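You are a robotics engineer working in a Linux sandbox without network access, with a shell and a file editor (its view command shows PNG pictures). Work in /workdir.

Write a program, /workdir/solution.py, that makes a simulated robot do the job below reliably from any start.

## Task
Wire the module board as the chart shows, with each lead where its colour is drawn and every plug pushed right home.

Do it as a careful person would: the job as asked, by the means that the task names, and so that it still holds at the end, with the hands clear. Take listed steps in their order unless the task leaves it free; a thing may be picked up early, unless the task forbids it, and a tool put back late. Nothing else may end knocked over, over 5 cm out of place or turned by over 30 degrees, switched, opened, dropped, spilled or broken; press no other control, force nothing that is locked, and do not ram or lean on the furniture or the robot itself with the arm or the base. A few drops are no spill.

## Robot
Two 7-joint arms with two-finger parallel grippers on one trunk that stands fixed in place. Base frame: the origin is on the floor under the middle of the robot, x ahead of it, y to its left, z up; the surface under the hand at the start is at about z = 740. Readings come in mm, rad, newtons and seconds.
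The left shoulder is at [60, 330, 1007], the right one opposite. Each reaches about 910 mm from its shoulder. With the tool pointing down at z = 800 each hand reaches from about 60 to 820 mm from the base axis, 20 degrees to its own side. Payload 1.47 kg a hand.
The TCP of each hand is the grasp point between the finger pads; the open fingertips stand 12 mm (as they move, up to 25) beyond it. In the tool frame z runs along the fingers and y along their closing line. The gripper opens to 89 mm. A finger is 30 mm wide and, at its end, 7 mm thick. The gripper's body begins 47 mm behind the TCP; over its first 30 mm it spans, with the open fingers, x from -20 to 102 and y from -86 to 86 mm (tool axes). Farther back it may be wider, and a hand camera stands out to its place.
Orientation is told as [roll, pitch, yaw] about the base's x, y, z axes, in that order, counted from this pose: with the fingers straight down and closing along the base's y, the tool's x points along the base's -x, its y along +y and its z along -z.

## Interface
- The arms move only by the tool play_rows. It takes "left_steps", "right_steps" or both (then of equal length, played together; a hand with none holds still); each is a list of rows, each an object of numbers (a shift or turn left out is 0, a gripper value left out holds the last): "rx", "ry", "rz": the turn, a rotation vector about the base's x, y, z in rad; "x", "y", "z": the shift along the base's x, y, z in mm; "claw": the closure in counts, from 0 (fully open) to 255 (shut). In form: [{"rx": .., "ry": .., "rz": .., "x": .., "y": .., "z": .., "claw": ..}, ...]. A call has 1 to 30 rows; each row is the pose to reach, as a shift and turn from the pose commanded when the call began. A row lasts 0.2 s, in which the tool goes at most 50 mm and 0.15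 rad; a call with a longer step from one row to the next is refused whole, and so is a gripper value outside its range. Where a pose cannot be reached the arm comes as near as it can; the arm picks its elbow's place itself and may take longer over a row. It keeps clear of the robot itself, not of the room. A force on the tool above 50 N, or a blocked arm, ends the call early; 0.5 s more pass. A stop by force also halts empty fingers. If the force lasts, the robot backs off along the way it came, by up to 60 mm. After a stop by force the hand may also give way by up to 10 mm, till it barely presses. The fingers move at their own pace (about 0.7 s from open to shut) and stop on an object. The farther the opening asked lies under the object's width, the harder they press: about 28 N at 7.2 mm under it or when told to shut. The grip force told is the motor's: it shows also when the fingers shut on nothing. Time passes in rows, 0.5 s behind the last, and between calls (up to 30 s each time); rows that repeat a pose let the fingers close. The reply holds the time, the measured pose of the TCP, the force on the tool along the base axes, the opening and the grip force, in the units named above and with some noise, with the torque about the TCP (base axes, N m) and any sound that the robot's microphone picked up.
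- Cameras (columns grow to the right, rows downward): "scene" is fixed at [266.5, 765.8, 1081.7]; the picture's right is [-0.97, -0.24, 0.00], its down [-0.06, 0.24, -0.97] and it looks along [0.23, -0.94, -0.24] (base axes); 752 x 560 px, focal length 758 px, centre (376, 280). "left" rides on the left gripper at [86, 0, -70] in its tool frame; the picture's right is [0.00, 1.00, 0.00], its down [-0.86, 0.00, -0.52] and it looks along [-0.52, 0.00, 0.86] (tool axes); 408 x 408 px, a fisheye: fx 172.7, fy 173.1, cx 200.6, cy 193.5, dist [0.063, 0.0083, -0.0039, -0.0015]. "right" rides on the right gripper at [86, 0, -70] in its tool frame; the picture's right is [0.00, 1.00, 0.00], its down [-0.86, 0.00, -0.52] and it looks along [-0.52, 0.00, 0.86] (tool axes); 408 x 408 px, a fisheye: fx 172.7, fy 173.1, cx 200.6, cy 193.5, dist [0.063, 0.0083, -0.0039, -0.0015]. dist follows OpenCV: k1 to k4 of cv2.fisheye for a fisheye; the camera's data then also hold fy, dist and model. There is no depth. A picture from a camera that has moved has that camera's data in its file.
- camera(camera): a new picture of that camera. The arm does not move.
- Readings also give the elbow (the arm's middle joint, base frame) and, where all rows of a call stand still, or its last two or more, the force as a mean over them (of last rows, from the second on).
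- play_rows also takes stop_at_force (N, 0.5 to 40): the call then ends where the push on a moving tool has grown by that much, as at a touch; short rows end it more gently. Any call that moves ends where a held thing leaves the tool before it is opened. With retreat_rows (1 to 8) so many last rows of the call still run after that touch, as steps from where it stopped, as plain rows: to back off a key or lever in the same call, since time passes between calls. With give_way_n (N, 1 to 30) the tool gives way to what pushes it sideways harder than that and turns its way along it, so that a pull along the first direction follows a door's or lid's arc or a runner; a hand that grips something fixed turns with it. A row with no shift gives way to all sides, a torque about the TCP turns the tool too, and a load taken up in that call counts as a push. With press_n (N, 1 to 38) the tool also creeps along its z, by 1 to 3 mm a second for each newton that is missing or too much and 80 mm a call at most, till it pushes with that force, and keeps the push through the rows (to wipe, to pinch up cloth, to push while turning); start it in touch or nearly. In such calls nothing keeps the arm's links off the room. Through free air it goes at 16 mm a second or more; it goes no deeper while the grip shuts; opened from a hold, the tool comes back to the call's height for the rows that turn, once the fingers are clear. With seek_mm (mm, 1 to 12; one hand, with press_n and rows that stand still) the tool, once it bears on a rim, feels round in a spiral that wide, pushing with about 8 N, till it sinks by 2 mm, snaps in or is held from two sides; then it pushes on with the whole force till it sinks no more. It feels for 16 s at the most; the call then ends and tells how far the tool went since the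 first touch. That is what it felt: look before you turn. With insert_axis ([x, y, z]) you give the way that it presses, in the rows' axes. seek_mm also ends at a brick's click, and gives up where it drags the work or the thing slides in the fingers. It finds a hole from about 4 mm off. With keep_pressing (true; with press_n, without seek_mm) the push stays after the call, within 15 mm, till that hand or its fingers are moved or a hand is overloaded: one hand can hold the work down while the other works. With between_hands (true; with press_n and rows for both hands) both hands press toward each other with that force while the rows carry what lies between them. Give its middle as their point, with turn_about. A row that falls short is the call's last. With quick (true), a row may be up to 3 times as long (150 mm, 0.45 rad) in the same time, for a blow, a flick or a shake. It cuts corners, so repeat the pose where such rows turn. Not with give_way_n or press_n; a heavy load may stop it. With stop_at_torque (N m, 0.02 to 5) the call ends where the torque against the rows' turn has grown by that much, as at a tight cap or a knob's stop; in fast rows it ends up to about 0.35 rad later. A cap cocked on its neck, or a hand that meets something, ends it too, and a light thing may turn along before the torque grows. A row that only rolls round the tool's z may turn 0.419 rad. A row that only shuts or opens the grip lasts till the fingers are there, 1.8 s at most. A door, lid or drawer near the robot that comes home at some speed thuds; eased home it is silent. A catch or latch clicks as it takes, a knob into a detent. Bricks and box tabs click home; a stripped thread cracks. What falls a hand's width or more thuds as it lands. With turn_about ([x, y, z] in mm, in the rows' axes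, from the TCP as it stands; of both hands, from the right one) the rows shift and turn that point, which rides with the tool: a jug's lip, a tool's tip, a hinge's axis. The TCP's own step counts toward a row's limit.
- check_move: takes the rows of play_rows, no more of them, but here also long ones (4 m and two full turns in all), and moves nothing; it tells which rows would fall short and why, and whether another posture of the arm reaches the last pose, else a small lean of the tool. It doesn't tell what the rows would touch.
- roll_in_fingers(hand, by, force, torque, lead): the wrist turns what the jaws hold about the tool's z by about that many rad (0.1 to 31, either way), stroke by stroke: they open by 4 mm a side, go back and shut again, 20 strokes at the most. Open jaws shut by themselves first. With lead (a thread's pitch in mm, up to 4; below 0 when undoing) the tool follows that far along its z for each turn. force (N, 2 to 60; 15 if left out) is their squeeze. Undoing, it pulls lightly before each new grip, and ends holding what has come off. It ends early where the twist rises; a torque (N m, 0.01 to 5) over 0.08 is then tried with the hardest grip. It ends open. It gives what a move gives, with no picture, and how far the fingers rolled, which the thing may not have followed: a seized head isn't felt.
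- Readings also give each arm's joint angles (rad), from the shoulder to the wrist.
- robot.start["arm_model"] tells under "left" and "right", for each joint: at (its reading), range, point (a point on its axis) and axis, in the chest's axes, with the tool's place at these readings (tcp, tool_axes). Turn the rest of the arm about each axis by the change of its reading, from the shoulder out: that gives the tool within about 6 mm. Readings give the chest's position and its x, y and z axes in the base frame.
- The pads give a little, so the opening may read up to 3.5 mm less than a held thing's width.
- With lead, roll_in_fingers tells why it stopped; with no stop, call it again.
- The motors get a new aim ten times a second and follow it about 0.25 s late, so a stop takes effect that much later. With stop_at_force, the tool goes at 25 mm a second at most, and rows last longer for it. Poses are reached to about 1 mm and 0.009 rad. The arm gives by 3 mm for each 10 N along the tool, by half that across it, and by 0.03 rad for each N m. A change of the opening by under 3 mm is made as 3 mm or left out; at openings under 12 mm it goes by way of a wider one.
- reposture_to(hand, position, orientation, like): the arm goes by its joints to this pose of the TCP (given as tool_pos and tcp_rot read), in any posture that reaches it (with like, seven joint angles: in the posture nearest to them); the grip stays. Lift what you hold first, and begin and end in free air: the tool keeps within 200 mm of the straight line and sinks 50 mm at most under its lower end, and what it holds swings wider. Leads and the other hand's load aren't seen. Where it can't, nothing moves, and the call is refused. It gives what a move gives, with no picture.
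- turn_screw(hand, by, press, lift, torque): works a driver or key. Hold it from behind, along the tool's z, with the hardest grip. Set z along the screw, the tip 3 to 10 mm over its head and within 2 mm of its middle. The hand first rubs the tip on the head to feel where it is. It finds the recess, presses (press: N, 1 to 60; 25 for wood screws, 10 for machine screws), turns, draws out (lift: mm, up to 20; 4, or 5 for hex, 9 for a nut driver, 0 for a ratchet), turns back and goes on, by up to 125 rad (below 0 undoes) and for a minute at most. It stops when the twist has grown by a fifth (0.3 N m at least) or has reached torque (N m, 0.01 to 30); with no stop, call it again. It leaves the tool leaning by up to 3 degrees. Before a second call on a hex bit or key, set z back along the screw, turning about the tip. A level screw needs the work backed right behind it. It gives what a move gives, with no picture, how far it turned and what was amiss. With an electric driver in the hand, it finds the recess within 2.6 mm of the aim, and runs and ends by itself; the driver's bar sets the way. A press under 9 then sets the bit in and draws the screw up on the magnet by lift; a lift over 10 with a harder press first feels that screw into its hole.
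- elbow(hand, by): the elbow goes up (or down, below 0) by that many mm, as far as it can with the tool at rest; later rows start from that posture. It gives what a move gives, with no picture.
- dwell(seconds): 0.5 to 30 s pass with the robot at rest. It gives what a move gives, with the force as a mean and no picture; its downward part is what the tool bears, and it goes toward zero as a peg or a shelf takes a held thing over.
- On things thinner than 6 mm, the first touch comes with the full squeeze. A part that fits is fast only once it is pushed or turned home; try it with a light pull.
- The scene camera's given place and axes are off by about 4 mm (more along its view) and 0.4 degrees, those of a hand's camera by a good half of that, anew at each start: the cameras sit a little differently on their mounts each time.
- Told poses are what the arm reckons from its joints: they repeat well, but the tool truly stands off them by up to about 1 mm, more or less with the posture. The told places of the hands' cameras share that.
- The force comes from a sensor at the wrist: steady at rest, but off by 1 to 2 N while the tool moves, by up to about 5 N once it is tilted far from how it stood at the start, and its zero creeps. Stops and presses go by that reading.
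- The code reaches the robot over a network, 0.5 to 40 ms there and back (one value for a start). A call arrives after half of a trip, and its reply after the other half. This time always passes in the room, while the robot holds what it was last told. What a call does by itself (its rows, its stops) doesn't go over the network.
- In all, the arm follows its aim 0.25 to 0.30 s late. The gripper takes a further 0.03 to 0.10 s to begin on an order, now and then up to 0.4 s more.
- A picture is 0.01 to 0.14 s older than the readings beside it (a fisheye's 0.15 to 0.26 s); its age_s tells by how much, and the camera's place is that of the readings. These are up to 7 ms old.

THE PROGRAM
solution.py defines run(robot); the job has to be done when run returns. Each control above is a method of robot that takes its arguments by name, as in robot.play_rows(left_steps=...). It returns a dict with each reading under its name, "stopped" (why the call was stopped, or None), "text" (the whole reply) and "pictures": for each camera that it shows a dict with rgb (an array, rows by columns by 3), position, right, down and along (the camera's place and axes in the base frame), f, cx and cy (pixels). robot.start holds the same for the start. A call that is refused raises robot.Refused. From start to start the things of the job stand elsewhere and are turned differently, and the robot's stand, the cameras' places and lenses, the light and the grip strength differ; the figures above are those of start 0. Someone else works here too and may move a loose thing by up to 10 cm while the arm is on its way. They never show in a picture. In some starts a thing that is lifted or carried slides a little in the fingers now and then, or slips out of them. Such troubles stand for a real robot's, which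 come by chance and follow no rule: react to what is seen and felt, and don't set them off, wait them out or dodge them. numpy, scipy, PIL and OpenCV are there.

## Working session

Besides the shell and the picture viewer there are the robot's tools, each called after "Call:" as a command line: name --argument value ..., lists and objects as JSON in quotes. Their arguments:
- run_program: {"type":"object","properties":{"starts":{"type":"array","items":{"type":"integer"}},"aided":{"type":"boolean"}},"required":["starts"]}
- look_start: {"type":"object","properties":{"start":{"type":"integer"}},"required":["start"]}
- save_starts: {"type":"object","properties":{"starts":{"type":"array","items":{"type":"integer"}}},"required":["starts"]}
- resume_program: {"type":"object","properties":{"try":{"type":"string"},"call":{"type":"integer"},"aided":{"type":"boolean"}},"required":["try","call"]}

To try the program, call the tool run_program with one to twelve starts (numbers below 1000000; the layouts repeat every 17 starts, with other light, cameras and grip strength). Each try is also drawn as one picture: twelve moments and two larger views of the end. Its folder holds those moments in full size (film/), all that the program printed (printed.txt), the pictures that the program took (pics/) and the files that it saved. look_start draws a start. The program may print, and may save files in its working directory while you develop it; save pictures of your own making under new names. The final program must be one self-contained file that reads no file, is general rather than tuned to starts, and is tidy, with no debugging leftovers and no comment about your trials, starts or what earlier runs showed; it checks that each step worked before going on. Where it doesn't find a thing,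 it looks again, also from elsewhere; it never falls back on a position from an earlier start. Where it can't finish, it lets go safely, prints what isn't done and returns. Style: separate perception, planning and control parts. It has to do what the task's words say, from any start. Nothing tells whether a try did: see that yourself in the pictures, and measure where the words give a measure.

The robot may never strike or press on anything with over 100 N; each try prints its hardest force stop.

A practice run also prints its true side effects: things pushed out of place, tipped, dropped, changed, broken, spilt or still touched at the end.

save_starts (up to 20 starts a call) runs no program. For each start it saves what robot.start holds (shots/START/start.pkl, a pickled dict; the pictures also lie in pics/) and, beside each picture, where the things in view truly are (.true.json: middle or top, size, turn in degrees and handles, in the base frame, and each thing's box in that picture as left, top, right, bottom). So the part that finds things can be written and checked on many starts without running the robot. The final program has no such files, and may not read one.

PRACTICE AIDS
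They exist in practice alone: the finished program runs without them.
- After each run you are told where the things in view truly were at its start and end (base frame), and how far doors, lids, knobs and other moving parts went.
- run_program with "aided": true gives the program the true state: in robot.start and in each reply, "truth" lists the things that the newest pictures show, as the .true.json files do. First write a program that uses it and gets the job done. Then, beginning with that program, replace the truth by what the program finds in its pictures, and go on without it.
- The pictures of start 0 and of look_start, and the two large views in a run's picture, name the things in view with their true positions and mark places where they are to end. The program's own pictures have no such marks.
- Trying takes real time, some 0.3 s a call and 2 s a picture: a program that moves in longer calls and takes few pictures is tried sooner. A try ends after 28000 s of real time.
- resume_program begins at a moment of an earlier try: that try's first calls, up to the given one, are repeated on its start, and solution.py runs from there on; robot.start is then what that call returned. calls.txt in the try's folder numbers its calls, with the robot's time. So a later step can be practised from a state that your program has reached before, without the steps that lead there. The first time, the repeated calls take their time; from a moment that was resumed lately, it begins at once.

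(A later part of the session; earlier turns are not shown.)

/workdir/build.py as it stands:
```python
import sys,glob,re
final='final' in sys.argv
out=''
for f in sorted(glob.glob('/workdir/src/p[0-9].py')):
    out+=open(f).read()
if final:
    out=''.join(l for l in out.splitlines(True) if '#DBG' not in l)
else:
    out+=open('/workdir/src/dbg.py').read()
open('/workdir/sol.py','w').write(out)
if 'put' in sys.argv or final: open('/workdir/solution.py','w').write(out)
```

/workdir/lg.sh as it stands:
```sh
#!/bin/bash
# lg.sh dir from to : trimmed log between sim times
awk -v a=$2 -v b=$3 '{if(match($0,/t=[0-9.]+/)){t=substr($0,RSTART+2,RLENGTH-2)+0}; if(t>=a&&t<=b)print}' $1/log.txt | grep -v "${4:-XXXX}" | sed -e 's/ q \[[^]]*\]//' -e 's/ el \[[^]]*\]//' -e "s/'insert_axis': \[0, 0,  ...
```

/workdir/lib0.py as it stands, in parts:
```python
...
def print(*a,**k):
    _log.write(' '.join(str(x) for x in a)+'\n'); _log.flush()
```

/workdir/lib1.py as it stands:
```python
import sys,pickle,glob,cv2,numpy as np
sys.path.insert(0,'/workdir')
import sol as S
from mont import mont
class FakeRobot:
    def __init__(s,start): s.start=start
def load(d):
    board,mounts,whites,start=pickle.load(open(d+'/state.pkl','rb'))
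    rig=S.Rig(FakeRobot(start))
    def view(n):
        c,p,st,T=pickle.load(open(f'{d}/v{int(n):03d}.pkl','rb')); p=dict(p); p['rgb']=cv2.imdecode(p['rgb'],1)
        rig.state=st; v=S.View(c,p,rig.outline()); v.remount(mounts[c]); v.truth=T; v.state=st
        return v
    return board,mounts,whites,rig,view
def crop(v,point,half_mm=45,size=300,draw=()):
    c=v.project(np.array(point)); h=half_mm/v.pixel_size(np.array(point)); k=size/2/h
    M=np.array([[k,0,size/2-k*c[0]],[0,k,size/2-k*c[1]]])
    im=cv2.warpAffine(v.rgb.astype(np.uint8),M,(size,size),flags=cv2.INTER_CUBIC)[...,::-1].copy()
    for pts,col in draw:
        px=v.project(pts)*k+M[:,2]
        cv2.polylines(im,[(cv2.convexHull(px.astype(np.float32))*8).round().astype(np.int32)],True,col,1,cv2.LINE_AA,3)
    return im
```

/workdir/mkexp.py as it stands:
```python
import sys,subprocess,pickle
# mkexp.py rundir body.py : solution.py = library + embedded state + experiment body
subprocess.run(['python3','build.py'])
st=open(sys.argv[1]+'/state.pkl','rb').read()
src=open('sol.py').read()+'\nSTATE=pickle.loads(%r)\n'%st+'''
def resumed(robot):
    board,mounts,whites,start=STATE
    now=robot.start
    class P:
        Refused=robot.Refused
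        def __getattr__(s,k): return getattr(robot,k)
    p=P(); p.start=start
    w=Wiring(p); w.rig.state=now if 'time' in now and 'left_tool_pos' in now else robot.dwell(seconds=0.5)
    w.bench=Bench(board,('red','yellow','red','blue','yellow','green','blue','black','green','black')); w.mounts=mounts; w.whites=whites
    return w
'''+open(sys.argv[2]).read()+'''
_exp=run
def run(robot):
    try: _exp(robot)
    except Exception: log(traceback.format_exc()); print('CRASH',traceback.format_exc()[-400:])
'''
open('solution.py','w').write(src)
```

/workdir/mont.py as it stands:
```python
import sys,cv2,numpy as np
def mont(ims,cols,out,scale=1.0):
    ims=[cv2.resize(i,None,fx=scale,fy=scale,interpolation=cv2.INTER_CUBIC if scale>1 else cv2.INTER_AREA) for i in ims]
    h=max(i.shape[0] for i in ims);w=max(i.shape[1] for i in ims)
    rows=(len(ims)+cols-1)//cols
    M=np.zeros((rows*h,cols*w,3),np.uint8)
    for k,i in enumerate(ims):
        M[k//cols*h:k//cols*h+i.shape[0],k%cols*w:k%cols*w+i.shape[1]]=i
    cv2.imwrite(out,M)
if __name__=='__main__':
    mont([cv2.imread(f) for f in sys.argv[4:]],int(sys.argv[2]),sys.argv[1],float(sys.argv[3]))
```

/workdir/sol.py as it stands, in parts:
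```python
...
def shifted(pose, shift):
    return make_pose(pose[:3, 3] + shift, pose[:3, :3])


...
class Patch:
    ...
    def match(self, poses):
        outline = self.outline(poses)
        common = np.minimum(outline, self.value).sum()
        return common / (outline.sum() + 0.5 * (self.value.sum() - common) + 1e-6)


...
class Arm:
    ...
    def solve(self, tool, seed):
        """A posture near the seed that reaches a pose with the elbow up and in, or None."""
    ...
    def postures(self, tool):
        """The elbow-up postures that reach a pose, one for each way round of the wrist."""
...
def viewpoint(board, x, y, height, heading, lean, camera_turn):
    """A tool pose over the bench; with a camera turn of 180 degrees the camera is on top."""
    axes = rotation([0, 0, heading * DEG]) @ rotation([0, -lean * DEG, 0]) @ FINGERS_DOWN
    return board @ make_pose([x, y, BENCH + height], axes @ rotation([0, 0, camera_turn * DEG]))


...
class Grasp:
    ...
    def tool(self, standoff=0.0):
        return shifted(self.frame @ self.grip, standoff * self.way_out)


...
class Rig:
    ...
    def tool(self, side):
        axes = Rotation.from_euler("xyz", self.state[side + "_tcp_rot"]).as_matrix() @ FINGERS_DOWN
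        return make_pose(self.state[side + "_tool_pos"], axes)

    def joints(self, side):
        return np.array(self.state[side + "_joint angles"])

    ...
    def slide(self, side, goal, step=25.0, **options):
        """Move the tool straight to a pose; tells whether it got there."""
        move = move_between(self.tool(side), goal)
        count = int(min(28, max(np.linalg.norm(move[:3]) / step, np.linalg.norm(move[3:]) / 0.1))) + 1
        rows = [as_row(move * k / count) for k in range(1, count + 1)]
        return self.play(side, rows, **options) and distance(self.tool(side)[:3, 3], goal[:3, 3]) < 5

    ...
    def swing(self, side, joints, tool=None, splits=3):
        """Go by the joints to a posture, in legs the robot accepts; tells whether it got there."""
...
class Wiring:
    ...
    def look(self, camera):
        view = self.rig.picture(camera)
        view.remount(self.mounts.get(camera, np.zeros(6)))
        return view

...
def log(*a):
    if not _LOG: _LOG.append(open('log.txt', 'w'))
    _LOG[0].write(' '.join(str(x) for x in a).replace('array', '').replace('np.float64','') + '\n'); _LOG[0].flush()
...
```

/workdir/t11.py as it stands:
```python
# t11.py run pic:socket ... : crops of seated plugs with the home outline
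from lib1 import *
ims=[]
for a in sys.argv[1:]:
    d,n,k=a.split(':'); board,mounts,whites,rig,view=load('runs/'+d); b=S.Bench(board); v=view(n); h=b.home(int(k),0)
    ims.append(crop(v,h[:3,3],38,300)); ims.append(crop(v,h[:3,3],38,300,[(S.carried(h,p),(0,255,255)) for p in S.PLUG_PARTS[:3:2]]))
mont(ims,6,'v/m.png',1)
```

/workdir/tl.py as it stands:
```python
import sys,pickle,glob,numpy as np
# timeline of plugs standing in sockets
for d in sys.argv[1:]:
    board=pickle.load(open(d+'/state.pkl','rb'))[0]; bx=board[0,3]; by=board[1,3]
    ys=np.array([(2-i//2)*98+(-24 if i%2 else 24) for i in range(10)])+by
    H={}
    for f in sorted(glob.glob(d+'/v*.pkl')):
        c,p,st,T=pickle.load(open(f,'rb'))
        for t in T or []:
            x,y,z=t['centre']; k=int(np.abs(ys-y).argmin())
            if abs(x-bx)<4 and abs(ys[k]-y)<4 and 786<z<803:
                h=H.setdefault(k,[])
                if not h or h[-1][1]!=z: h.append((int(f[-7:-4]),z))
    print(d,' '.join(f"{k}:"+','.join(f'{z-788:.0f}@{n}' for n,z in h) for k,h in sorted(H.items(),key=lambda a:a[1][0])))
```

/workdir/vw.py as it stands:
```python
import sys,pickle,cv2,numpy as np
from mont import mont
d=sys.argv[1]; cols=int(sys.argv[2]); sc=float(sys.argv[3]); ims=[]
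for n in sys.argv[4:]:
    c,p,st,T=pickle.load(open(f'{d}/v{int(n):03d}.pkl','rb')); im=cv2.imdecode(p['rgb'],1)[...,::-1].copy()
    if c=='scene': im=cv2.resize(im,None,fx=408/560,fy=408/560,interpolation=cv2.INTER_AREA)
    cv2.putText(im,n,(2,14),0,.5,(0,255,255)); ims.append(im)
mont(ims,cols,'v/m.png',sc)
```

```bash
cd /workdir; cat > sm.sh <<'EOF'
#!/bin/bash
# compact: one line per job
for d in "$@"; do echo "== $d"; grep -E "^(JOB|  REJOB|SETBACK|END|NO|REFUSED|PRESSED|REPRESSED|MISSED|  TAMPED|SEAT|Trace|[A-Za-z]*Error)|PIC|passed its limit|blocked|thud" $d/log.txt | awk '/PIC/{p=$2;next} /^JOB/{printf "\n#%s %s %s",p,$2,$3; job=$0; next} /REJOB/{job=$0;next} {if(job!=""){sub(/^ *(RE)?JOB t=[0-9]* [a-z]*/,"",job); printf "%s",job; job=""}; if(/^SEAT/){if($4!=1||$5<0.6)printf " S%s:%s/%s",$2,$4,$5} else if(/passed its limit|blocked/){printf " |FORCESTOP %s %s",$1,$3} else if(/thud/){printf " |THUD %s",$1} else printf " |%s",$0}' | sed -e 's/  */ /g' -e 's/\[ /[/g' -e 's/\.\([] ]\)/\1/g' -e "s/PRESSED True True \[[^]]*\]/OK/g" -e "s/| TAMPED /T/g" -e 's/ d[0-9-]* a-[12] r-*0 o30//' -e 's/lean/L/' -e 's/SETBACK the plug/SB/g'| cut -c1-${W:-260}; echo; done
EOF
W=300 ./sm.sh runs/027_start{0,7,9,11}; python3 tl.py runs/027*
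```

```text
== runs/027_start0

#14 t=71 blue [-86 59 -29] h-7 p-0 r L30 -> 3 f0 turn-173 c2.9 |OK T0.7 10.0
#19 t=136 blue [-99 84 -22] h-152 p19 r L30 -> 6 f0 turn-28 c1.8 |OK T0.9 8.4
#24 t=197 yellow [-93 -87 -29] h-8 p-0 r L30 -> 4 f0 turn-172 c3.5 |OK T0.7 8.4
#29 t=261 yellow [-101 88 -22] h156 p20 l L30 -> 1 f0 turn24 c1.4 |OK T-0.1 9.6
#34 t=326 green [-127 -228 -29] h34 p-0 r L30 -> 8 f-15 turn132 c3.3 |OK T0.7 8.4
#39 t=388 green [-100 -188 -23] h151 p18 r L30 -> 5 f-15 turn15 c1.5 |OK T0.6 8.0
#44 t=442 red [-128 218 -29] h-13 p-0 l L30 -> 0 f15 turn-152 c4.2 |NO WAY left [507 171 816] 1 |SETBACK no way to the plug
#47 t=459 black [-126 119 -29] h8 p-0 r L30 -> 7 f15 turn-173 c4.2 |OK T0.6 8.4
#52 t=524 black [-118 -161 -29] h-173 p-0 r L30 -> 9 f15 turn8 c2.4 |FORCESTOP t=542.5 swing |SETBACK the cord or the arm is held back
#56 t=562 black [-115 -160 -29] h-172 p-0 r L10 -> None f0 [-125 -160 -24] turn-7 c0.9 |NO: POP heard S0:0/0.0 S2:0/0.0 S8:1/0.0 S9:0/0.11 T-9.2 10.0 |NO PLUG in 8 0.0 |REPRESSED 8 False False
#75 t=666 green [0 -24 12] h165 p90 r L30 d5 a-8 r0 o26 -> 5 f0 turn15 c1.3 |OK T0.3 8.4
#78 t=731 black [-124 -159 -28] h-173 p12 r L22 -> 9 f0 turn-7 c2.3 |OK T0.3 8.4
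#83 t=788 green [-122 -61 -29] h145 p-0 r L14 -> 8 f-15 turn20 c4.7 |OK T0.6 8.4
#88 t=846 red [-128 218 -29] h-13 p-0 l L30 -> 0 f-15 turn178 c3.4 |OK T-0.7 10.0
#93 t=913 red [-157 138 -25] h-173 p12 l L30 -> 2 f15 turn9 c0.7 |OK T0.0 8.0 T-0.5 8.4 |REPRESSED 1 True True T-0.7 8.8 |REPRESSED 3 True True T1.0 8.8 |REPRESSED 4 True True T5.2 6.0 T0.7 10.0 |REPRESSED 6 True True T0.7 8.4 |REPRESSED 7 True True |END real=1175

== runs/027_start7

#14 t=69 green [-89 -254 -29] h20 p-0 r L30 -> 8 f-0 turn-200 c4.6 |OK T-0.2 8.4
#19 t=138 green [-62 -230 -23] h-126 p22 r L30 d0 a-1 r0 o22 -> 5 f15 turn-39 c4.0 |OK T0.6 10.0
#24 t=202 red [-82 213 -29] h-5 p-0 l L30 -> 0 f15 turn-160 c3.4 |OK T-1.2 8.4
#29 t=271 red [-116 266 -29] h-171 p-0 l L30 -> 2 f-0 turn-9 c2.3 |OK T-0.4 10.0
#34 t=331 blue [-134 -27 -29] h-20 p-0 l L30 -> 6 f15 turn-145 c3.5 |OK Tinf 12.7 T-1.3 8.4
#41 t=448 blue [-83 -8 -24] h170 p22 l L30 -> 3 f-0 turn10 c1.5 |OK Tinf 13.2 T-1.2 8.4
#48 t=566 yellow [-142 -96 -29] h-2 p-0 l L30 -> 4 f-0 turn182 c4.3 |OK T-1.0 10.0
#53 t=630 yellow [-175 25 -27] h-175 p14 l L22 -> 1 f15 turn9 c2.7 |OK T-1.0 8.9
#58 t=685 black [-144 83 -29] h-18 p-0 l L30 -> 7 f-0 turn-162 c3.9 |OK T-1.2 8.4 |NO WAY left [533 -103 890] 0
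#70 t=772 black [0 -122 12] h180 p90 l L30 d5 a-8 r0 o26 -> 7 f-0 turn-0 c1.2 |OK T0.9 8.4
#73 t=848 black [-135 -183 -29] h-174 p-0 r L14 -> 9 f-15 turn-21 c3.8 |OK T-0.2 8.4 S2:1/0.55 S3:1/0.46 |END real=1009

== runs/027_start9

#14 t=72 blue [-123 33 -29] h-19 p-0 r L30 -> 3 f-0 turn-161 c2.9 |OK T-0.2 8.4
#19 t=148 blue [-95 83 -23] h-153 p21 r L30 -> 6 f-0 turn-27 c1.8 |OK T0.1 8.8
#24 t=213 red [-80 251 -29] h-27 p-0 l L30 -> 0 f30 turn-123 c3.2 |OK T-0.1 10.0
#29 t=279 red [-129 228 -29] h-156 p-0 l L30 -> 2 f-15 turn-39 c2.6 |OK T-0.3 9.6
#34 t=338 yellow [-76 -72 -29] h-4 p-0 r L30 -> 4 f-0 turn-176 c3.2 |OK T-0.2 8.4
#39 t=405 yellow [-174 73 -27] h173 p16 l L30 -> 1 f-0 turn7 c1.4 |OK T-0.2 8.4
#44 t=482 green [-149 -217 -29] h14 p-0 r L30 -> 8 f15 turn181 c3.7 |OK T1.3 8.4
#49 t=552 green [-119 -141 -26] h156 p16 r L22 -> 5 f-15 turn9 c1.9 |OK T0.2 8.4
#56 t=616 black
#60 t=658 black [-196 139 -29] h-2 p-0 r L30 d0 a-1 r0 o22 -> 7 f15 turn-163 c7.0 |OK T0.1 8.4
#65 t=730 black [-118 -173 -25] h-166 p20 r L30 -> 9 f-0 turn-14 c1.1 |OK T-0.1 7.9 S2:1/0.57 S3:1/0.48 |END real=799

== runs/027_start11

#14 t=72 red [-80 251 -29] h-18 p-0 l L30 -> 0 f15 turn-147 c3.1 |OK T3.4 7.3 T2.7 5.9 T0.4 7.6
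#23 t=262 red [-167 168 -24] h-174 p14 l L30 -> 2 f0 turn-6 c1.1 |OK T0.7 7.9
#28 t=319 green [-129 -203 -29] h19 p-0 r L30 -> 8 f-30 turn131 c3.4 |OK T-0.4 9.9
#33 t=385 green [-94 -150 -29] h121 p-0 r L30 -> 5 f0 turn59 c2.4 |OK T-0.5 9.6
#38 t=450 blue [-84 34 -29] h5 p-0 l L30 -> 3 f-15 turn160 c3.9 |OK T0.0 8.2
#45 t=526 blue
#49 t=559 blue [-125 9 -26] h-178 p15 r L30 -> 6 f0 turn-2 c0.8 |OK T3.2 7.3 T-0.6 8.9
#56 t=701 yellow [-77 -66 -29] h-19 p-0 r L30 -> 4 f0 turn-161 c3.7 |OK T-0.5 8.2
#61 t=764 yellow [-117 54 -26] h180 p16 l L30 -> 1 f0 turn0 c1.6 |PRESSED False True [-0.6 2 0.2] T0.2 9.9
#70 t=958 black
#74 t=1001 black [-308 -116 -7] h-75 p35 r L30 -> 7 f0 turn-105 c3.7 |SB is not where it was
#77 t=1014 black [-197 114 -29] h-0 p-0 r L30 -> 7 f0 turn-180 c4.3 |OK T-0.5 9.2
#82 t=1082 black [-100 -140 -20] h177 p33 r L30 -> 9 f-15 turn-12 c1.2 |OK T-0.7 8.9 |END real=1293

runs/027_start0 3:0@18 6:0@23 4:0@28 1:0@33 8:0@38 5:0@43,2@55,0@77 7:0@51 9:0@82 0:0@92 2:0@97
runs/027_start11 0:0@22 2:0@27 8:0@32 5:0@37,1@55 3:0@42 6:0@55 4:0@60 1:0@67 7:0@81 9:0@86
runs/027_start12 6:0@18 3:0@23 4:0@28 1:0@33 8:0@38 5:0@43 7:0@48 9:0@53 0:0@62 2:0@67
runs/027_start3 3:0@18 6:0@25 4:0@30 1:0@35 8:0@40 5:0@45 7:0@50 9:0@55 0:0@62 2:0@67
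runs/027_start6 6:0@18 3:0@36 8:0@43 5:0@48 4:0@53 1:0@58 7:0@63 9:0@68 0:0@73 2:0@78
runs/027_start7 8:0@18 5:0@23 0:0@28 2:0@33 6:0@40 3:0@47 4:0@52 1:0@57 7:0@62,2@72,3@76 9:0@77
runs/027_start8 3:0@18 6:0@23 8:0@28 5:0@33 0:0@38 2:0@43 4:1@48 1:0@53 7:0@58 9:0@63
runs/027_start9 3:0@18 6:0@23 0:0@28 2:0@33 4:0@38 1:0@43 8:1@48,3@52 5:0@53 7:0@64 9:0@69
```

```bash
cd /workdir && cat > t16.py <<'EOF'
import sys,re,numpy as np
for d in sys.argv[1:]:
    L=open(d+'/log.txt').read().splitlines(); felt={}; T={'l':[],'r':[]}; side=None; sock=None
    for l in L:
        if l.startswith('FELT'): felt[l.split()[1][0]]=float(l.split()[2])
        m=re.match(r'\s+t=[\d.]+ ([lr]) ',l)
        if m: side=m.group(1); last=l
        m=re.search(r'JOB.*-> (\d) f(-?\d+)',l)
        if m: sock=m.group(1)+'f'+m.group(2)
        if 'TAMPED' in l: T[side].append('%s:%s/%s'%(sock,l.split()[1],l.split()[2]))
    mean=np.mean(list(felt.values()))
    for s in 'lr': print(d[-7:],s,'felt %+.2f'%(felt.get(s,np.nan)-mean),' '.join(T[s]))
EOF
python3 t16.py runs/027*; python3 t11.py 027_start9:48:8 027_start9:52:8 027_start9:76:8 027_start7:72:7 027_start7:76:7 027_start7:82:7 027_start8:68:4 027_start11:91:5 2>&1 | tail -3; grep -c PIC runs/027_start{7,8,9,11}/log.txt
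```

```text
_start0 l felt -0.46 1f0:-0.1/9.6 0f-15:-0.7/10.0 2f15:0.0/8.0 2f15:-0.5/8.4 2f15:-0.7/8.8
_start0 r felt +0.45 3f0:0.7/10.0 6f0:0.9/8.4 4f0:0.7/8.4 8f-15:0.7/8.4 5f-15:0.6/8.0 7f15:0.6/8.4 9f0:-9.2/10.0 5f0:0.3/8.4 9f0:0.3/8.4 8f-15:0.6/8.4 2f15:1.0/8.8 2f15:5.2/6.0 2f15:0.7/10.0 2f15:0.7/8.4
start11 l felt +0.35 0f15:3.4/7.3 0f15:2.7/5.9 0f15:0.4/7.6 2f0:0.7/7.9 3f-15:0.0/8.2 1f0:0.2/9.9
start11 r felt -0.35 8f-30:-0.4/9.9 5f0:-0.5/9.6 6f0:3.2/7.3 6f0:-0.6/8.9 4f0:-0.5/8.2 7f0:-0.5/9.2 9f-15:-0.7/8.9
start12 l felt -0.13 1f15:-0.1/9.7 9f0:-0.2/8.4 0f15:inf/12.4 0f15:inf/13.2 0f15:-0.3/10.1 2f0:-0.2/8.8 2f0:0.2/9.7 2f0:-0.4/8.8 2f0:-0.1/8.4
start12 r felt +0.13 6f30:-0.2/8.4 3f0:0.1/8.0 4f0:-0.0/8.4 8f-15:-0.1/10.1 5f0:0.3/8.4 7f0:-0.1/10.1 2f0:0.1/8.4
_start3 l felt +0.16 3f-30:0.0/10.0 6f0:inf/13.2 6f0:0.1/8.9 4f0:0.1/8.4 1f30:0.2/10.0 5f15:0.3/8.4 7f0:0.3/10.0 0f-30:inf/18.1 0f-30:0.0/8.9 2f15:0.4/8.9 2f15:0.4/8.4 2f15:0.0/9.7 2f15:0.4/9.2 2f15:0.4/8.9
_start3 r felt -0.16 8f30:-0.2/8.9 9f0:0.0/8.9
_start6 l felt -0.28 6f0:-0.5/9.9 3f0:-0.4/8.3 5f15:-0.4/8.3 4f-15:-0.7/8.3 1f15:-0.6/8.3 7f0:-0.4/9.9 0f-30:-0.0/9.6 2f15:-0.1/8.3
_start6 r felt +0.28 8f-15:3.0/8.3 8f-15:0.4/8.3 9f0:0.7/8.3
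_start7 l felt -0.53 0f15:-1.2/8.4 2f-0:-0.4/10.0 6f15:inf/12.7 6f15:-1.3/8.4 3f-0:inf/13.2 3f-0:-1.2/8.4 4f-0:-1.0/10.0 1f15:-1.0/8.9 7f-0:-1.2/8.4 7f-0:0.9/8.4
_start7 r felt +0.53 8f-0:-0.2/8.4 5f15:0.6/10.0 9f-15:-0.2/8.4
_start8 l felt +0.70 3f0:1.1/7.2 6f0:0.7/8.4 5f0:0.7/8.4 0f0:0.6/10.0 2f0:0.6/10.0 4f-15:1.2/10.0 7f0:0.6/10.0
_start8 r felt -0.70 8f0:-0.6/8.4 1f0:-1.0/8.4 9f0:-0.5/8.8
_start9 l felt -0.01 0f30:-0.1/10.0 2f-15:-0.3/9.6 1f-0:-0.2/8.4
_start9 r felt +0.01 3f-0:-0.2/8.4 6f-0:0.1/8.8 4f-0:-0.2/8.4 8f15:1.3/8.4 5f-15:0.2/8.4 7f15:0.1/8.4 9f-0:-0.1/7.9
runs/027_start7/log.txt:84
runs/027_start8/log.txt:70
runs/027_start9/log.txt:76
runs/027_start11/log.txt:93
```

View /workdir/v/m.png

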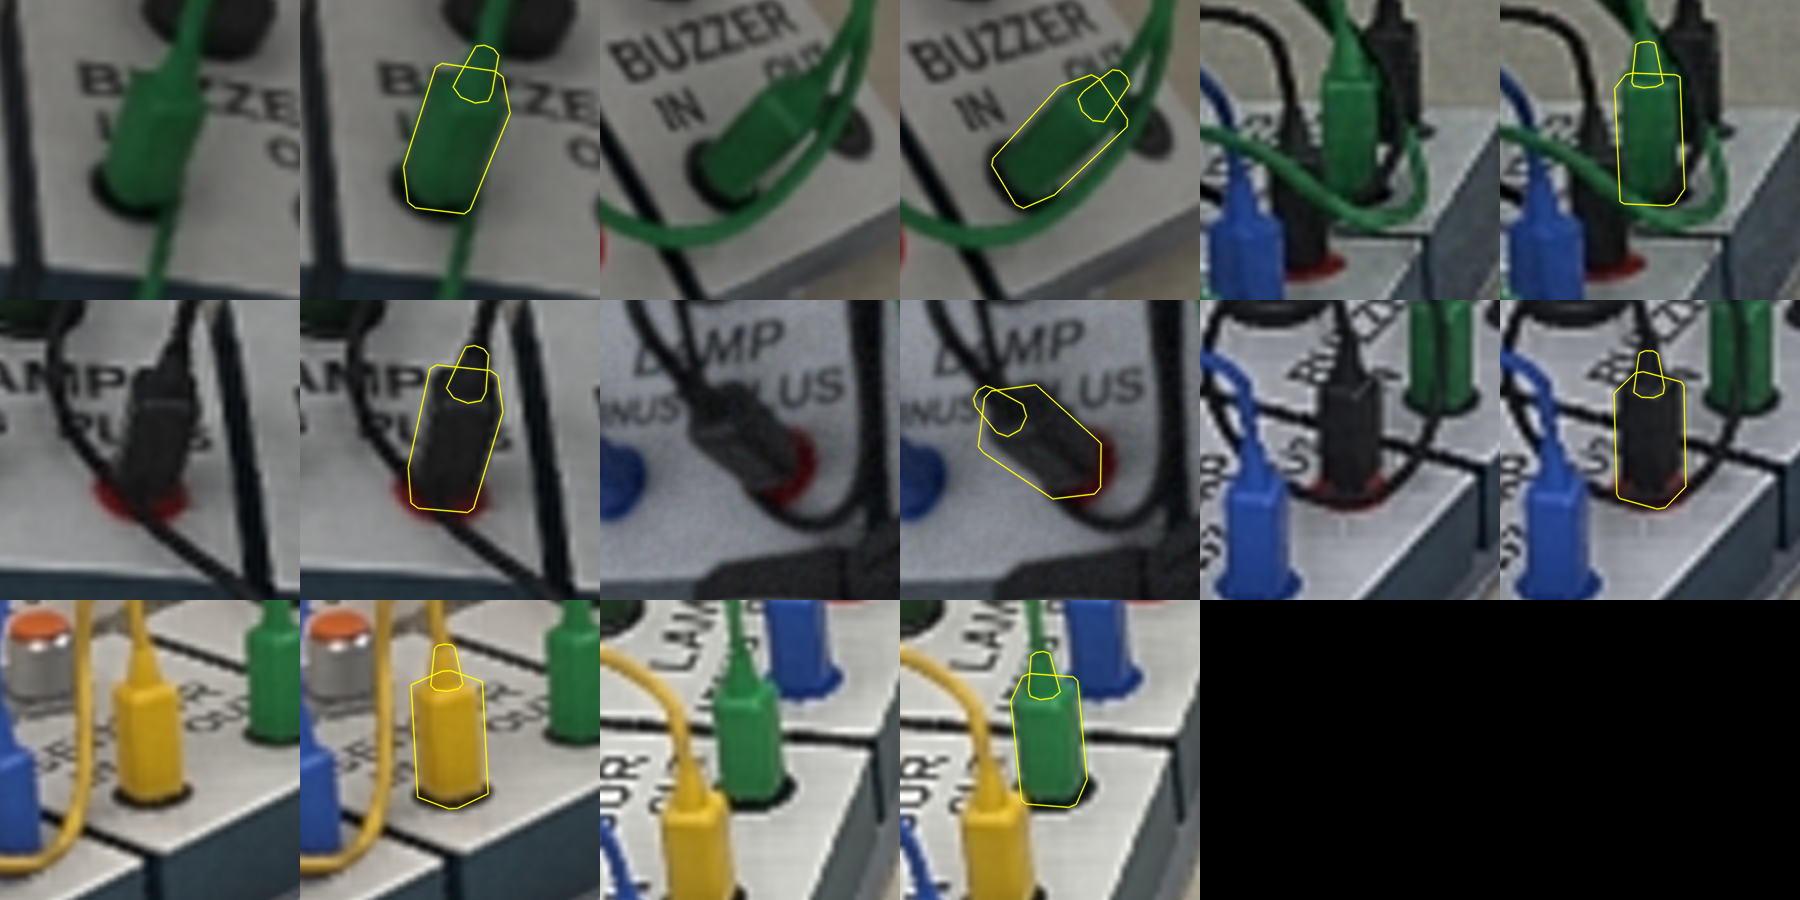

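```bash
cd /workdir && for d in 7 12 3 11 0; do grep -B4 -E "TAMPED (inf|[2-9]\.)" runs/027_start$d/log.txt | sed -e 's/ q \[[^]]*\]//' -e 's/ el \[[^]]*\]//' -e 's/stopped in row.*/STOP/' -e 's/  */ /g' | grep -v "^--" | awk '{printf "%s%s", $0, (/TAMPED/?"\n":" ;")}' | sed -e 's/t=[0-9.]* [lr] rows[0-9]* //g' -e "s/{'stop_at_force': [0-9.]*}//g" | cut -d';' -f2- | cut -c1-230; done; ./lg.sh runs/027_start0 530 560 "PIC" | cut -c1-260; grep "t=542.5" runs/027_start0/log.txt
```

```text
 [690.4 23.5 841.1] F [-0.6 0. -0.3] gap 20.0   ; [690.4 23.5 840.9] F [-0.79 -0.1 -0.49] gap 10.0  ; [690.5 21.8 831. ] F [-0.1 0.3 0.8] gap 12.7  STOP ; TAMPED inf 12.7
 [689.6 173.9 840.8] F [-0.4 0.3 -0.6] gap 20.0   ; [690. 173.6 840.6] F [-0.3 -0.11 -0.51] gap 10.0  ; [690.5 174.3 830.2] F [ 1.4 0.6 -0.3] gap 13.2  STOP ; TAMPED inf 13.2
 [587.3 217.7 840.6] F [ 1.2 -1.7 -1.1] gap 19.9   ; [587.1 217.2 840.3] F [ 0.95 -1.78 -0.92] gap 10.1  ; [587.6 216.1 831.1] F [-1.2 -2.6 2.8] gap 12.4  STOP ; TAMPED inf 12.4
 [587.7 216.9 840.2] F [ 1. -1.8 -0.8] gap 19.9   ; [587.6 217. 840.1] F [ 1.06 -1.89 -0.83] gap 10.1  ; [587.1 216.4 830.8] F [-0.1 -2.8 -0.5] gap 13.2  STOP ; TAMPED inf 13.2
 [589. 26.2 839.6] F [ 0.4 -0.5 1.2] gap 20.0   ; [590. 26.4 839.8] F [ 0.39 -0.44 1.38] gap 10.0  ; [589.5 25.6 831.5] F [ 0.9 -0.2 1.6] gap 13.2  STOP ; TAMPED inf 13.2
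 [591.4 326.8 841.7] F [-0.1 -0.6 0.4] gap 20.0   ; [591.2 327. 840.5] F [ 0.15 -0.46 0.84] gap 10.0  ; [591.6 326.5 831.1] F [ 0.2 -0.5 0.9] gap 18.1  STOP ; TAMPED inf 18.1
 [688.6 216.4 837.7] F [-0.3 1.3 3.6] gap 20.1   ; [688.6 216.1 837.9] F [-0.25 1.32 3.62] gap 9.9  ; [689.2 215.7 834.4] F [-1.6 1.6 5.1] gap 7.3  STOP ; TAMPED 3.4 7.3
 [688.5 215.1 838. ] F [-0.4 1.4 3.8] gap 20.1   ; [688.4 215.3 837.9] F [-0.52 1.42 3.8 ] gap 9.9  ; [688.5 216.1 833.7] F [-3.7 3. 6.9] gap 5.9  STOP ; TAMPED 2.7 5.9
 [688.7 -75.7 840.1] F [-1.2 -1. -0.5] gap 20.1   ; [688.4 -75.2 839.7] F [-1.01 -0.55 -0.4 ] gap 5.9  ; [688.4 -75.2 834.2] F [-0.8 -0.8 -0.2] gap 7.3  STOP ; TAMPED 3.2 7.3
 [ 639.4 -123.9 840.1] F [-0.2 0. 0.5] gap 22.0   ; [ 639.6 -123.9 840.4] F [-0.07 -0.37 1.69] gap 5.2  ; [ 638. -123.8 836.3] F [-0.3 -0.2 1.6] gap 6.0  STOP ; TAMPED 5.2 6.0
 t=530.6 r swing [551.1 -209.7 816.1] F [-0.6 0.1 1.7] g29.6 dq0.01 
CLOSE black [-118. -161. -29.] h-173 p-0 m0.84 err [0.2 0.2 -0.4] tilt 89
 REJOB t=532 black [-118. -161. -29.] h-173 p-0 r lean30 d0 a-1 r0 o30 -> 9 f15 turn8 c2.4
 t=532.8 r swing [550.6 -209.4 815.8] F [-0.9 0.3 1.6] g29.6 dq0.01 
 t=533.6 r rows1 [550.7 -209.7 794.7] F [-0.3 0. 1.4] g29.6 
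 t=535.1 r rows5 [550.4 -210.1 771.1] F [-0.4 -0.1 1.3] g29.6 {'stop_at_force': 6} 
 t=536.2 r rows2 [550.4 -210.1 771.1] F [-0.36 -0.12 1.21] g14.0 
 t=538.6 r rows6 [550.2 -210. 815.1] F [0. 0.3 0.6] g14.0 {'stop_at_force': 12} 
 t=540.1 r swing [532.9 -226.4 829.8] F [2.9 2.5 -8.6] g14.0 dq0.05 
 refused right [0.19 0.04 0.12 2.6 0.8 -0.04 -0.71] ~~~~~~~~~~~~^^
Refused: it found no way there; nothing moved
 t=541.3 r swing [531. -196.6 820.8] F [10.5 2.4 -22.4] g14.0 dq0.09 
 t=542.5 r swing [519.3 -214.2 803.1] F [7.4 7. -9.] g14.0 dq0.47 stopped (right hand): the force on the tool passed its limit at 58 N (the readings are from after the stop)
 t=543.8 r swing [534.3 -226.4 833.] F [2.1 2.5 -7.4] g14.0 dq0.04 
 t=545.3 r swing [550.7 -209.6 816.1] F [-0.4 0. 1.1] g14.0 dq0.01 
 t=547.7 r rows9 [550.7 -209.6 773.3] F [-0.5 -0.2 1.2] g14.0 {'stop_at_force': 4} 
 t=548.8 r rows2 [550.7 -209.6 773.3] F [-0.52 -0.09 1.26] g30.0 
 t=553.0 r rows4 [587.9 -205.3 854.4] F [-0.7 0. 0.7] g30.0 {'stop_at_force': 3.5} 
SETBACK the cord or the arm is held back
 t=554.0 r swing [548.7 -205.4 983.3] F [-1.1 0. 1.] g30.0 dq0.01 heard: pop
 t=555.5 r swing [584.6 6.6 1033.3] F [-1.2 0.4 0.5] g30.0 dq0.01 
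 t=556.9 r swing [623.7 54.2 1108.2] F [-1. 1.6 0.6] g30.0 dq0.01 
 t=558.4 r swing [592.7 -51.3 1054.9] F [0.4 0.8 0.6] g30.0 dq0.07 
 t=559.9 r swing [389.2 -183.2 935.] F [0. -0.7 0.4] g30.0 dq0.04 
   t=542.5 r swing [ 519.3 -214.2  803.1] F [ 7.4  7.  -9. ] gap 14.0 q [ 0.15  0.2   0.08  2.4   0.33  0.37 -0.29] dq0.47 el [ 167. -309. 1284.] stopped (right hand): the force on the tool passed its limit at 58 N (the readings are from after the stop); the commanded pose is now the measured one
```

```bash
cd /workdir && python3 vw.py runs/027_start0 3 1.4 51 52 53 54 55 56; ls runs/027_start0/film
```

```text
00_0s.png
01_67s.png
02_144s.png
03_220s.png
04_385s.png
05_524s.png
06_617s.png
07_731s.png
08_913s.png
09_976s.png
10_1034s.png
11_1137s.png
```

View /workdir/v/m.png

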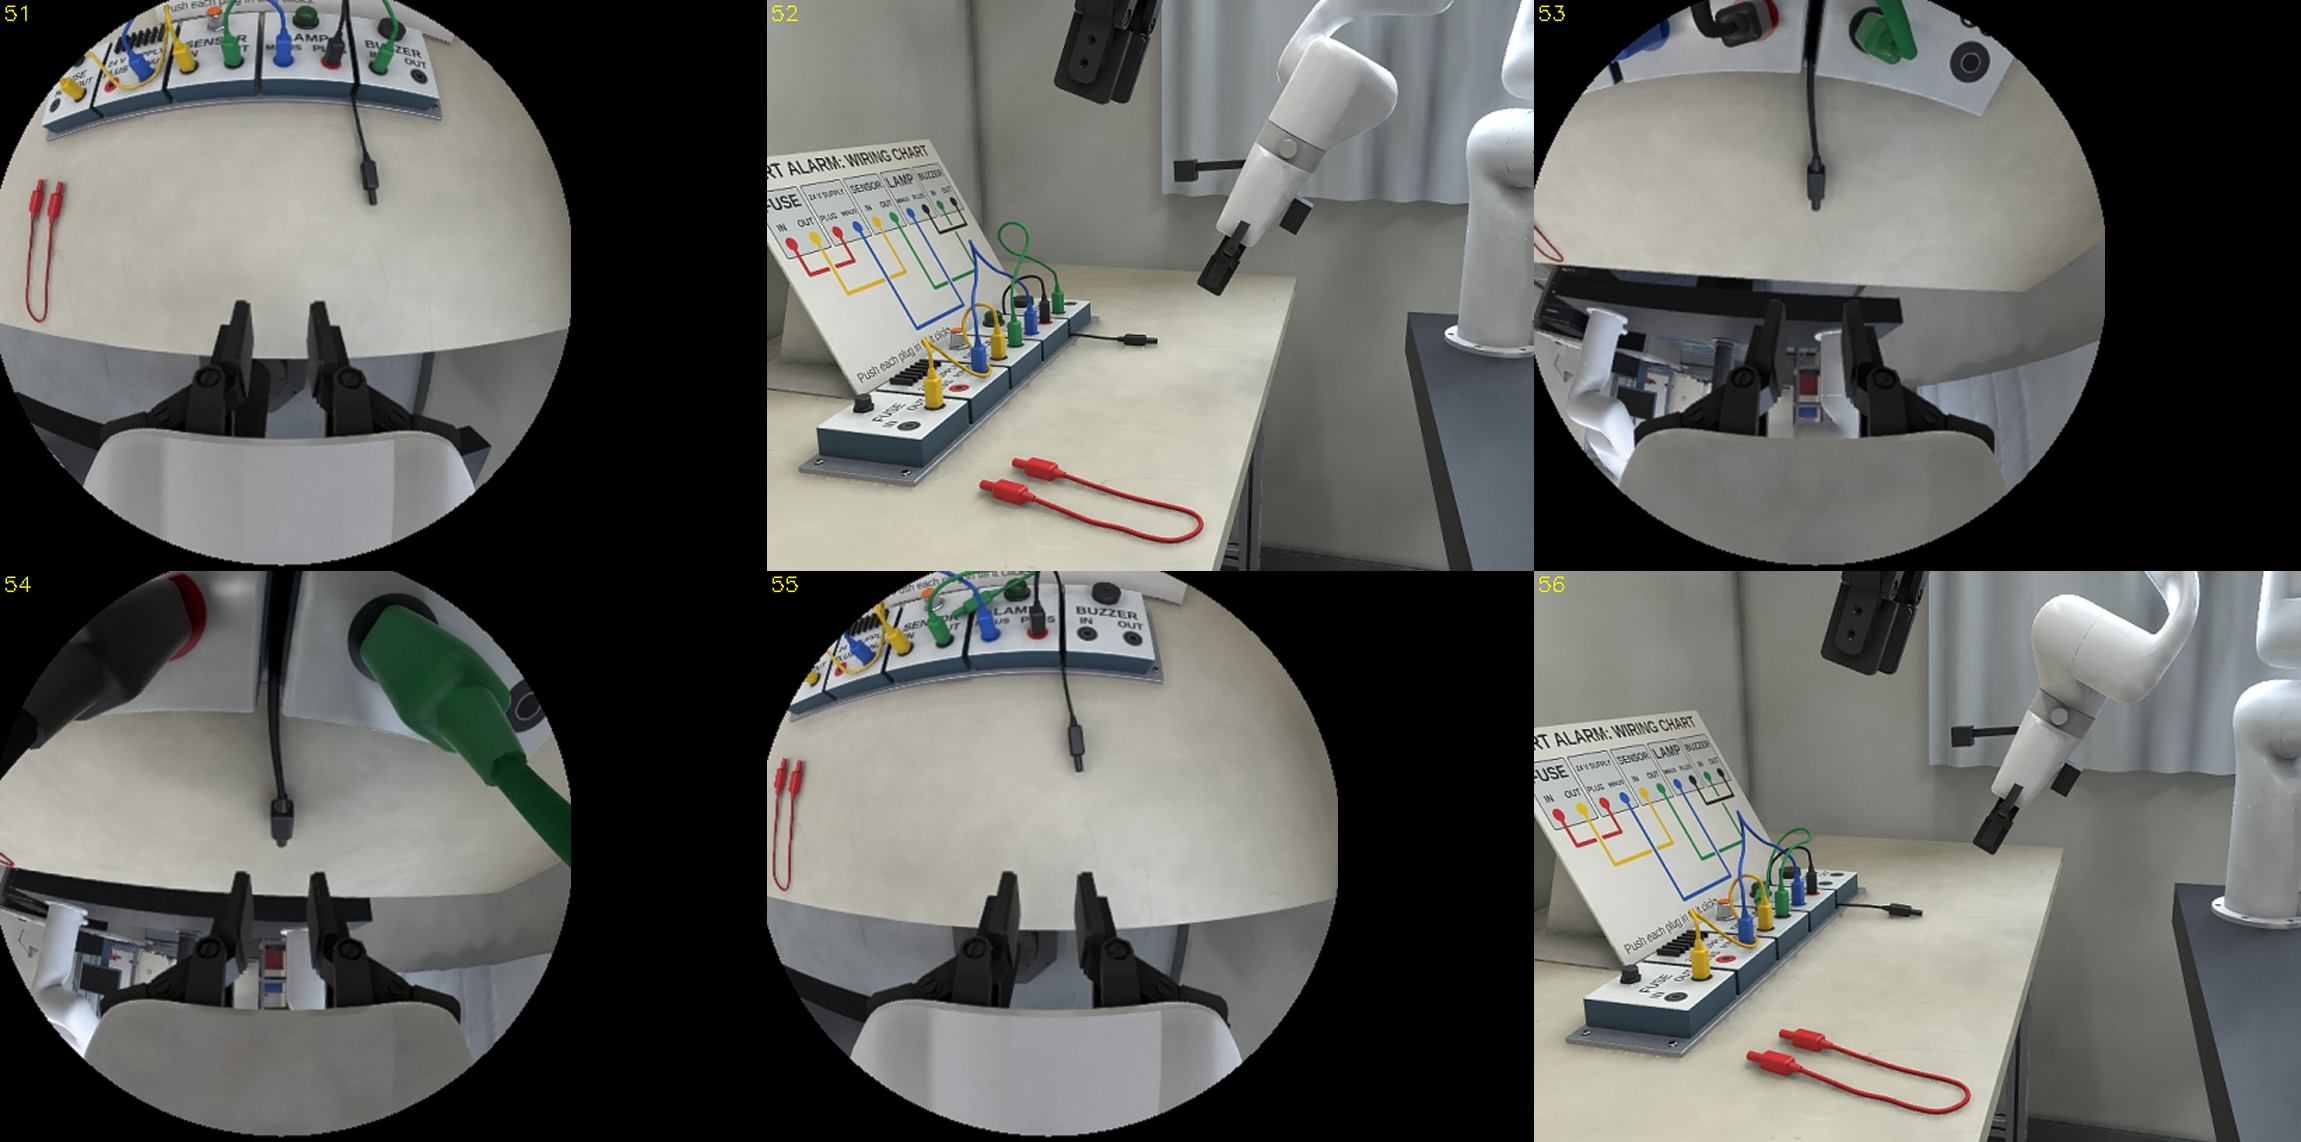

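```bash
cd /workdir && cat > t17.py <<'EOF'
import sys,re,numpy as np
# forces while lifting/carrying second plugs
for d in sys.argv[1:]:
    L=open(d+'/log.txt').read().splitlines(); out=[]; job=None; F=None; seen=set()
    for l in L:
        m=re.search(r'JOB t=(\d+) (\w+) \[ *(-?\d+)\. +(-?\d+)\..*? h(-?\d+) p(-?\d+) (\w) lean(-?\d+).*-> (\d)',l)
        if m: job=m.groups(); F=[]; state=0; continue
        if job is None: continue
        if l.startswith('  HOLD2') or l.startswith('SETBACK'):
            if job[1] in seen and F:
                F=np.array(F); out.append('%s(%s,h%s):%.0f'%(job[8],job[2],job[4],np.linalg.norm(F-F[0],axis=1).max()))
            if l.startswith('  HOLD2'): seen.add(job[1])
            job=None; continue
        m=re.search(r' F \[([^\]]*)\]',l)
        if m: F.append([float(x) for x in m.group(1).split()])
    print(d[-7:],' '.join(out))
EOF
python3 t17.py runs/027* runs/025*
```

```text
_start0 6(-99,h-152):1 1(-101,h156):2 5(-100,h151):1 9(-118,h-173):27 5(0,h165):7 9(-124,h-173):2 8(-122,h145):2 2(-157,h-173):3
start11 2(-167,h-174):5 5(-94,h121):4 6(-125,h-178):3 1(-117,h180):5 9(-100,h177):2
start12 3(-113,h162):1 1(-122,h-164):3 5(-91,h145):1 9(-117,h-159):3 2(-64,h140):3
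_start3 6(-94,h-158):2 1(-111,h175):5 5(-124,h-163):2 9(-75,h169):1 2(-70,h-151):2
_start6 3(-87,h149):1 3(-123,h148):1 5(-93,h-158):1 1(-42,h157):1 9(-98,h167):1 2(-113,h177):3
_start7 5(-62,h-126):1 2(-116,h-171):1 3(-83,h170):1 1(-175,h-175):1 7(0,h180):11 9(-135,h-174):4
_start8 6(-96,h-152):1 5(-101,h-154):1 2(-113,h-176):1 1(-180,h156):2 9(-112,h174):1
_start9 6(-95,h-153):1 2(-129,h-156):2 1(-174,h173):1 5(-119,h156):4 9(-118,h-166):1
start10 2(-79,h-178):3 5(-108,h-167):2 3(-152,h160):4 1(-166,h-174):3 9(-99,h159):3
start13 6(-130,h-165):3 2(-123,h-171):1 9(-147,h158):1 5(-93,h173):1 1(-98,h161):1
_start2 6(-96,h-150):3 1(-47,h172):2 9(-103,h149):1 2(-124,h-160):4 5(-105,h174):1
_start4 0(-140,h158):1 0(-138,h150):2 0(-73,h177):0 0(-89,h-169):2 0(0,h165):11 3(-115,h148):3 5(-153,h173):2 9(-152,h180):1 4(-94,h175):1 0(5,h48):1 2(-48,h141):1 2(-79,h134):24 2(-81,h135):21 2(-82,h134):0 2(-81,h133):24 0(1,h38):2 0(1,h79):5 0(1,h74):1 2(-80,h133):1 2(-65,h180):0 2(1,h74):1 2(-65,h180):0 2(0,h74):1 2(-65,h-180):0 2(1,h135):1
```

```bash
cd /workdir && grep -n " 53[0-9]\.\| 54[0-2]\." runs/027_start0/calls.txt; cat > x8.py <<'EOF'
def run(robot):
    w=resumed(robot); rig=w.rig; b=w.bench; side='right'
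    spot=viewpoint(b.board,-130,20,90,-65,65,180)
    j=rig.arms['left'].solve(spot,rig.joints('left'))
    if j is None: j=rig.arms['left'].postures(spot)[0]
    rig.swing('left',j,spot)
    w.look('left'); w.look('scene')
    start=rig.tool(side)
    rig.slide(side,shifted(start,[0,0,45]),step=8,stop_at_force=5); w.look('left'); w.look('scene')
    rig.slide(side,shifted(start,[0,0,75]),step=8,stop_at_force=5); w.look('left'); w.look('scene')
    rig.slide(side,shifted(start,[0,0,30]),step=8,stop_at_force=5)
    rig.slide(side,shifted(start,[-70,0,30]),step=8,stop_at_force=5); w.look('left'); w.look('scene')
    rig.slide(side,shifted(start,[-70,0,110]),step=8,stop_at_force=5); w.look('left'); w.look('scene')
EOF
python3 mkexp.py runs/027_start0 x8.py
```

```text
379:379 530.6 s reposture_to
380:380 531.6 s dwell
381:381 531.6 s camera
382:382 532.8 s reposture_to
383:383 533.6 s play_rows
384:384 535.1 s play_rows
385:385 536.2 s play_rows
386:386 538.6 s play_rows
387:387 540.1 s reposture_to
388:388 541.3 s reposture_to
389:389 542.5 s reposture_to
```

Call:
resume_program --try "027_start0" --call 385 --aided true

```text
start 0: the program ran to its end; ended at 562 s after 24 calls; force stops 0; side effects: wt black lead a is still touched; picture: runs/028_start0/film.png
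truly, at the start (base frame, mm): red lead middle [431.0, 213.0, 743.0]; red plug middle [535.0, 213.0, 747.0], turned -103.0 degrees; red plug middle [524.0, 168.0, 747.0], turned -103.0 degrees; yellow lead middle [456.0, -147.0, 743.0]; yellow plug middle [559.0, -138.0, 747.0], turned -98.0 degrees; yellow plug middle [553.0, -184.0, 747.0], turned -98.0 degrees; green lead middle [430.0, -316.0, 743.0]; green plug middle [500.0, -241.0, 747.0], turned -56.0 degrees; green plug middle [526.0, -279.0, 747.0], turned -56.0 degrees; black lead middle [425.0, 76.0, 743.0]; black plug middle [521.0, 112.0, 747.0], turned -83.0 degrees; black plug middle [527.0, 66.0, 747.0], turned -83.0 degrees; blue lead middle [463.0, -2.0, 743.0]; blue plug middle [565.0, 8.0, 747.0], turned -97.0 degrees; blue plug middle [559.0, -37.0, 747.0], turned -97.0 degrees
truly, at the end (base frame, mm): red lead middle [431.0, 213.0, 743.0]; red plug middle [535.0, 213.0, 747.0], turned -103.0 degrees; red plug middle [524.0, 168.0, 747.0], turned -103.0 degrees; yellow lead middle [661.0, 37.0, 811.0]; yellow plug middle [652.0, -26.0, 788.0], turned 90.0 degrees; yellow plug middle [652.0, 122.0, 788.0], turned 0.0 degrees; green lead middle [674.0, -148.0, 864.0]; green plug middle [652.0, -74.0, 788.0], turned 73.0 degrees; green plug middle [652.0, -222.0, 788.0], turned 75.0 degrees; black lead middle [600.0, -195.0, 810.0]; black plug middle [464.0, -212.0, 857.0], turned 108.0 degrees; black plug middle [652.0, -172.0, 788.0], turned 105.0 degrees; blue lead middle [672.0, -50.0, 863.0]; blue plug middle [652.0, 24.0, 788.0], turned 90.0 degrees; blue plug middle [652.0, -124.0, 788.0], turned 91.0 degrees; wiring chart middle [875.0, -161.0, 873.0], turned -92.0 degrees
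```

```bash
cd /workdir && ./lg.sh runs/028_start0 0 900 "PIC"; python3 - <<'EOF'
import pickle,cv2,numpy as np
from mont import mont
ims=[]
for n in (1,3,5,7,9,2,4,6,8,10):
    c,p,st,T=pickle.load(open(f'runs/028_start0/v{n:03d}.pkl','rb')); im=cv2.imdecode(p['rgb'],1)[...,::-1].copy()
    im=im[40:260,90:310] if c!='scene' else im[170:390,260:480]
    ims.append(cv2.resize(im,(400,400),interpolation=cv2.INTER_CUBIC))
mont(ims,5,'v/m.png',1)
EOF
```

```text
 t=537.9 l swing [486.8 311.2 1166.8] F [0.7 -0.5 -1.8] g29.6 dq0.03 
 t=539.4 l swing [577.1 241.6 1130.6] F [0.6 -0.5 -3.4] g29.6 dq0.03 
 t=541.7 l swing [608.8 106.6 995.9] F [0.6 -1.1 -4.2] g29.6 dq0.02 
 t=543.2 l swing [520.8 -29.8 829.2] F [0.6 -1.1 -4.2] g29.6 dq0.06 
 t=546.6 r rows6 [550. -210.3 816.1] F [-0.5 0.1 0.3] g14.0 {'stop_at_force': 5} 
 t=549.4 r rows4 [550.6 -210.4 845.3] F [-0.5 0.1 0.5] g14.0 {'stop_at_force': 5} 
 t=552.8 r rows6 [550.6 -210.2 801.2] F [-0.9 0.2 1.1] g14.0 {'stop_at_force': 5} 
 t=556.1 r rows9 [480.1 -210.4 800.7] F [-0.4 0. 1.2] g14.0 {'stop_at_force': 5} 
 t=560.9 r rows11 [480.1 -210. 881.6] F [-0.6 0.1 0.8] g14.0 {'stop_at_force': 5} 
```

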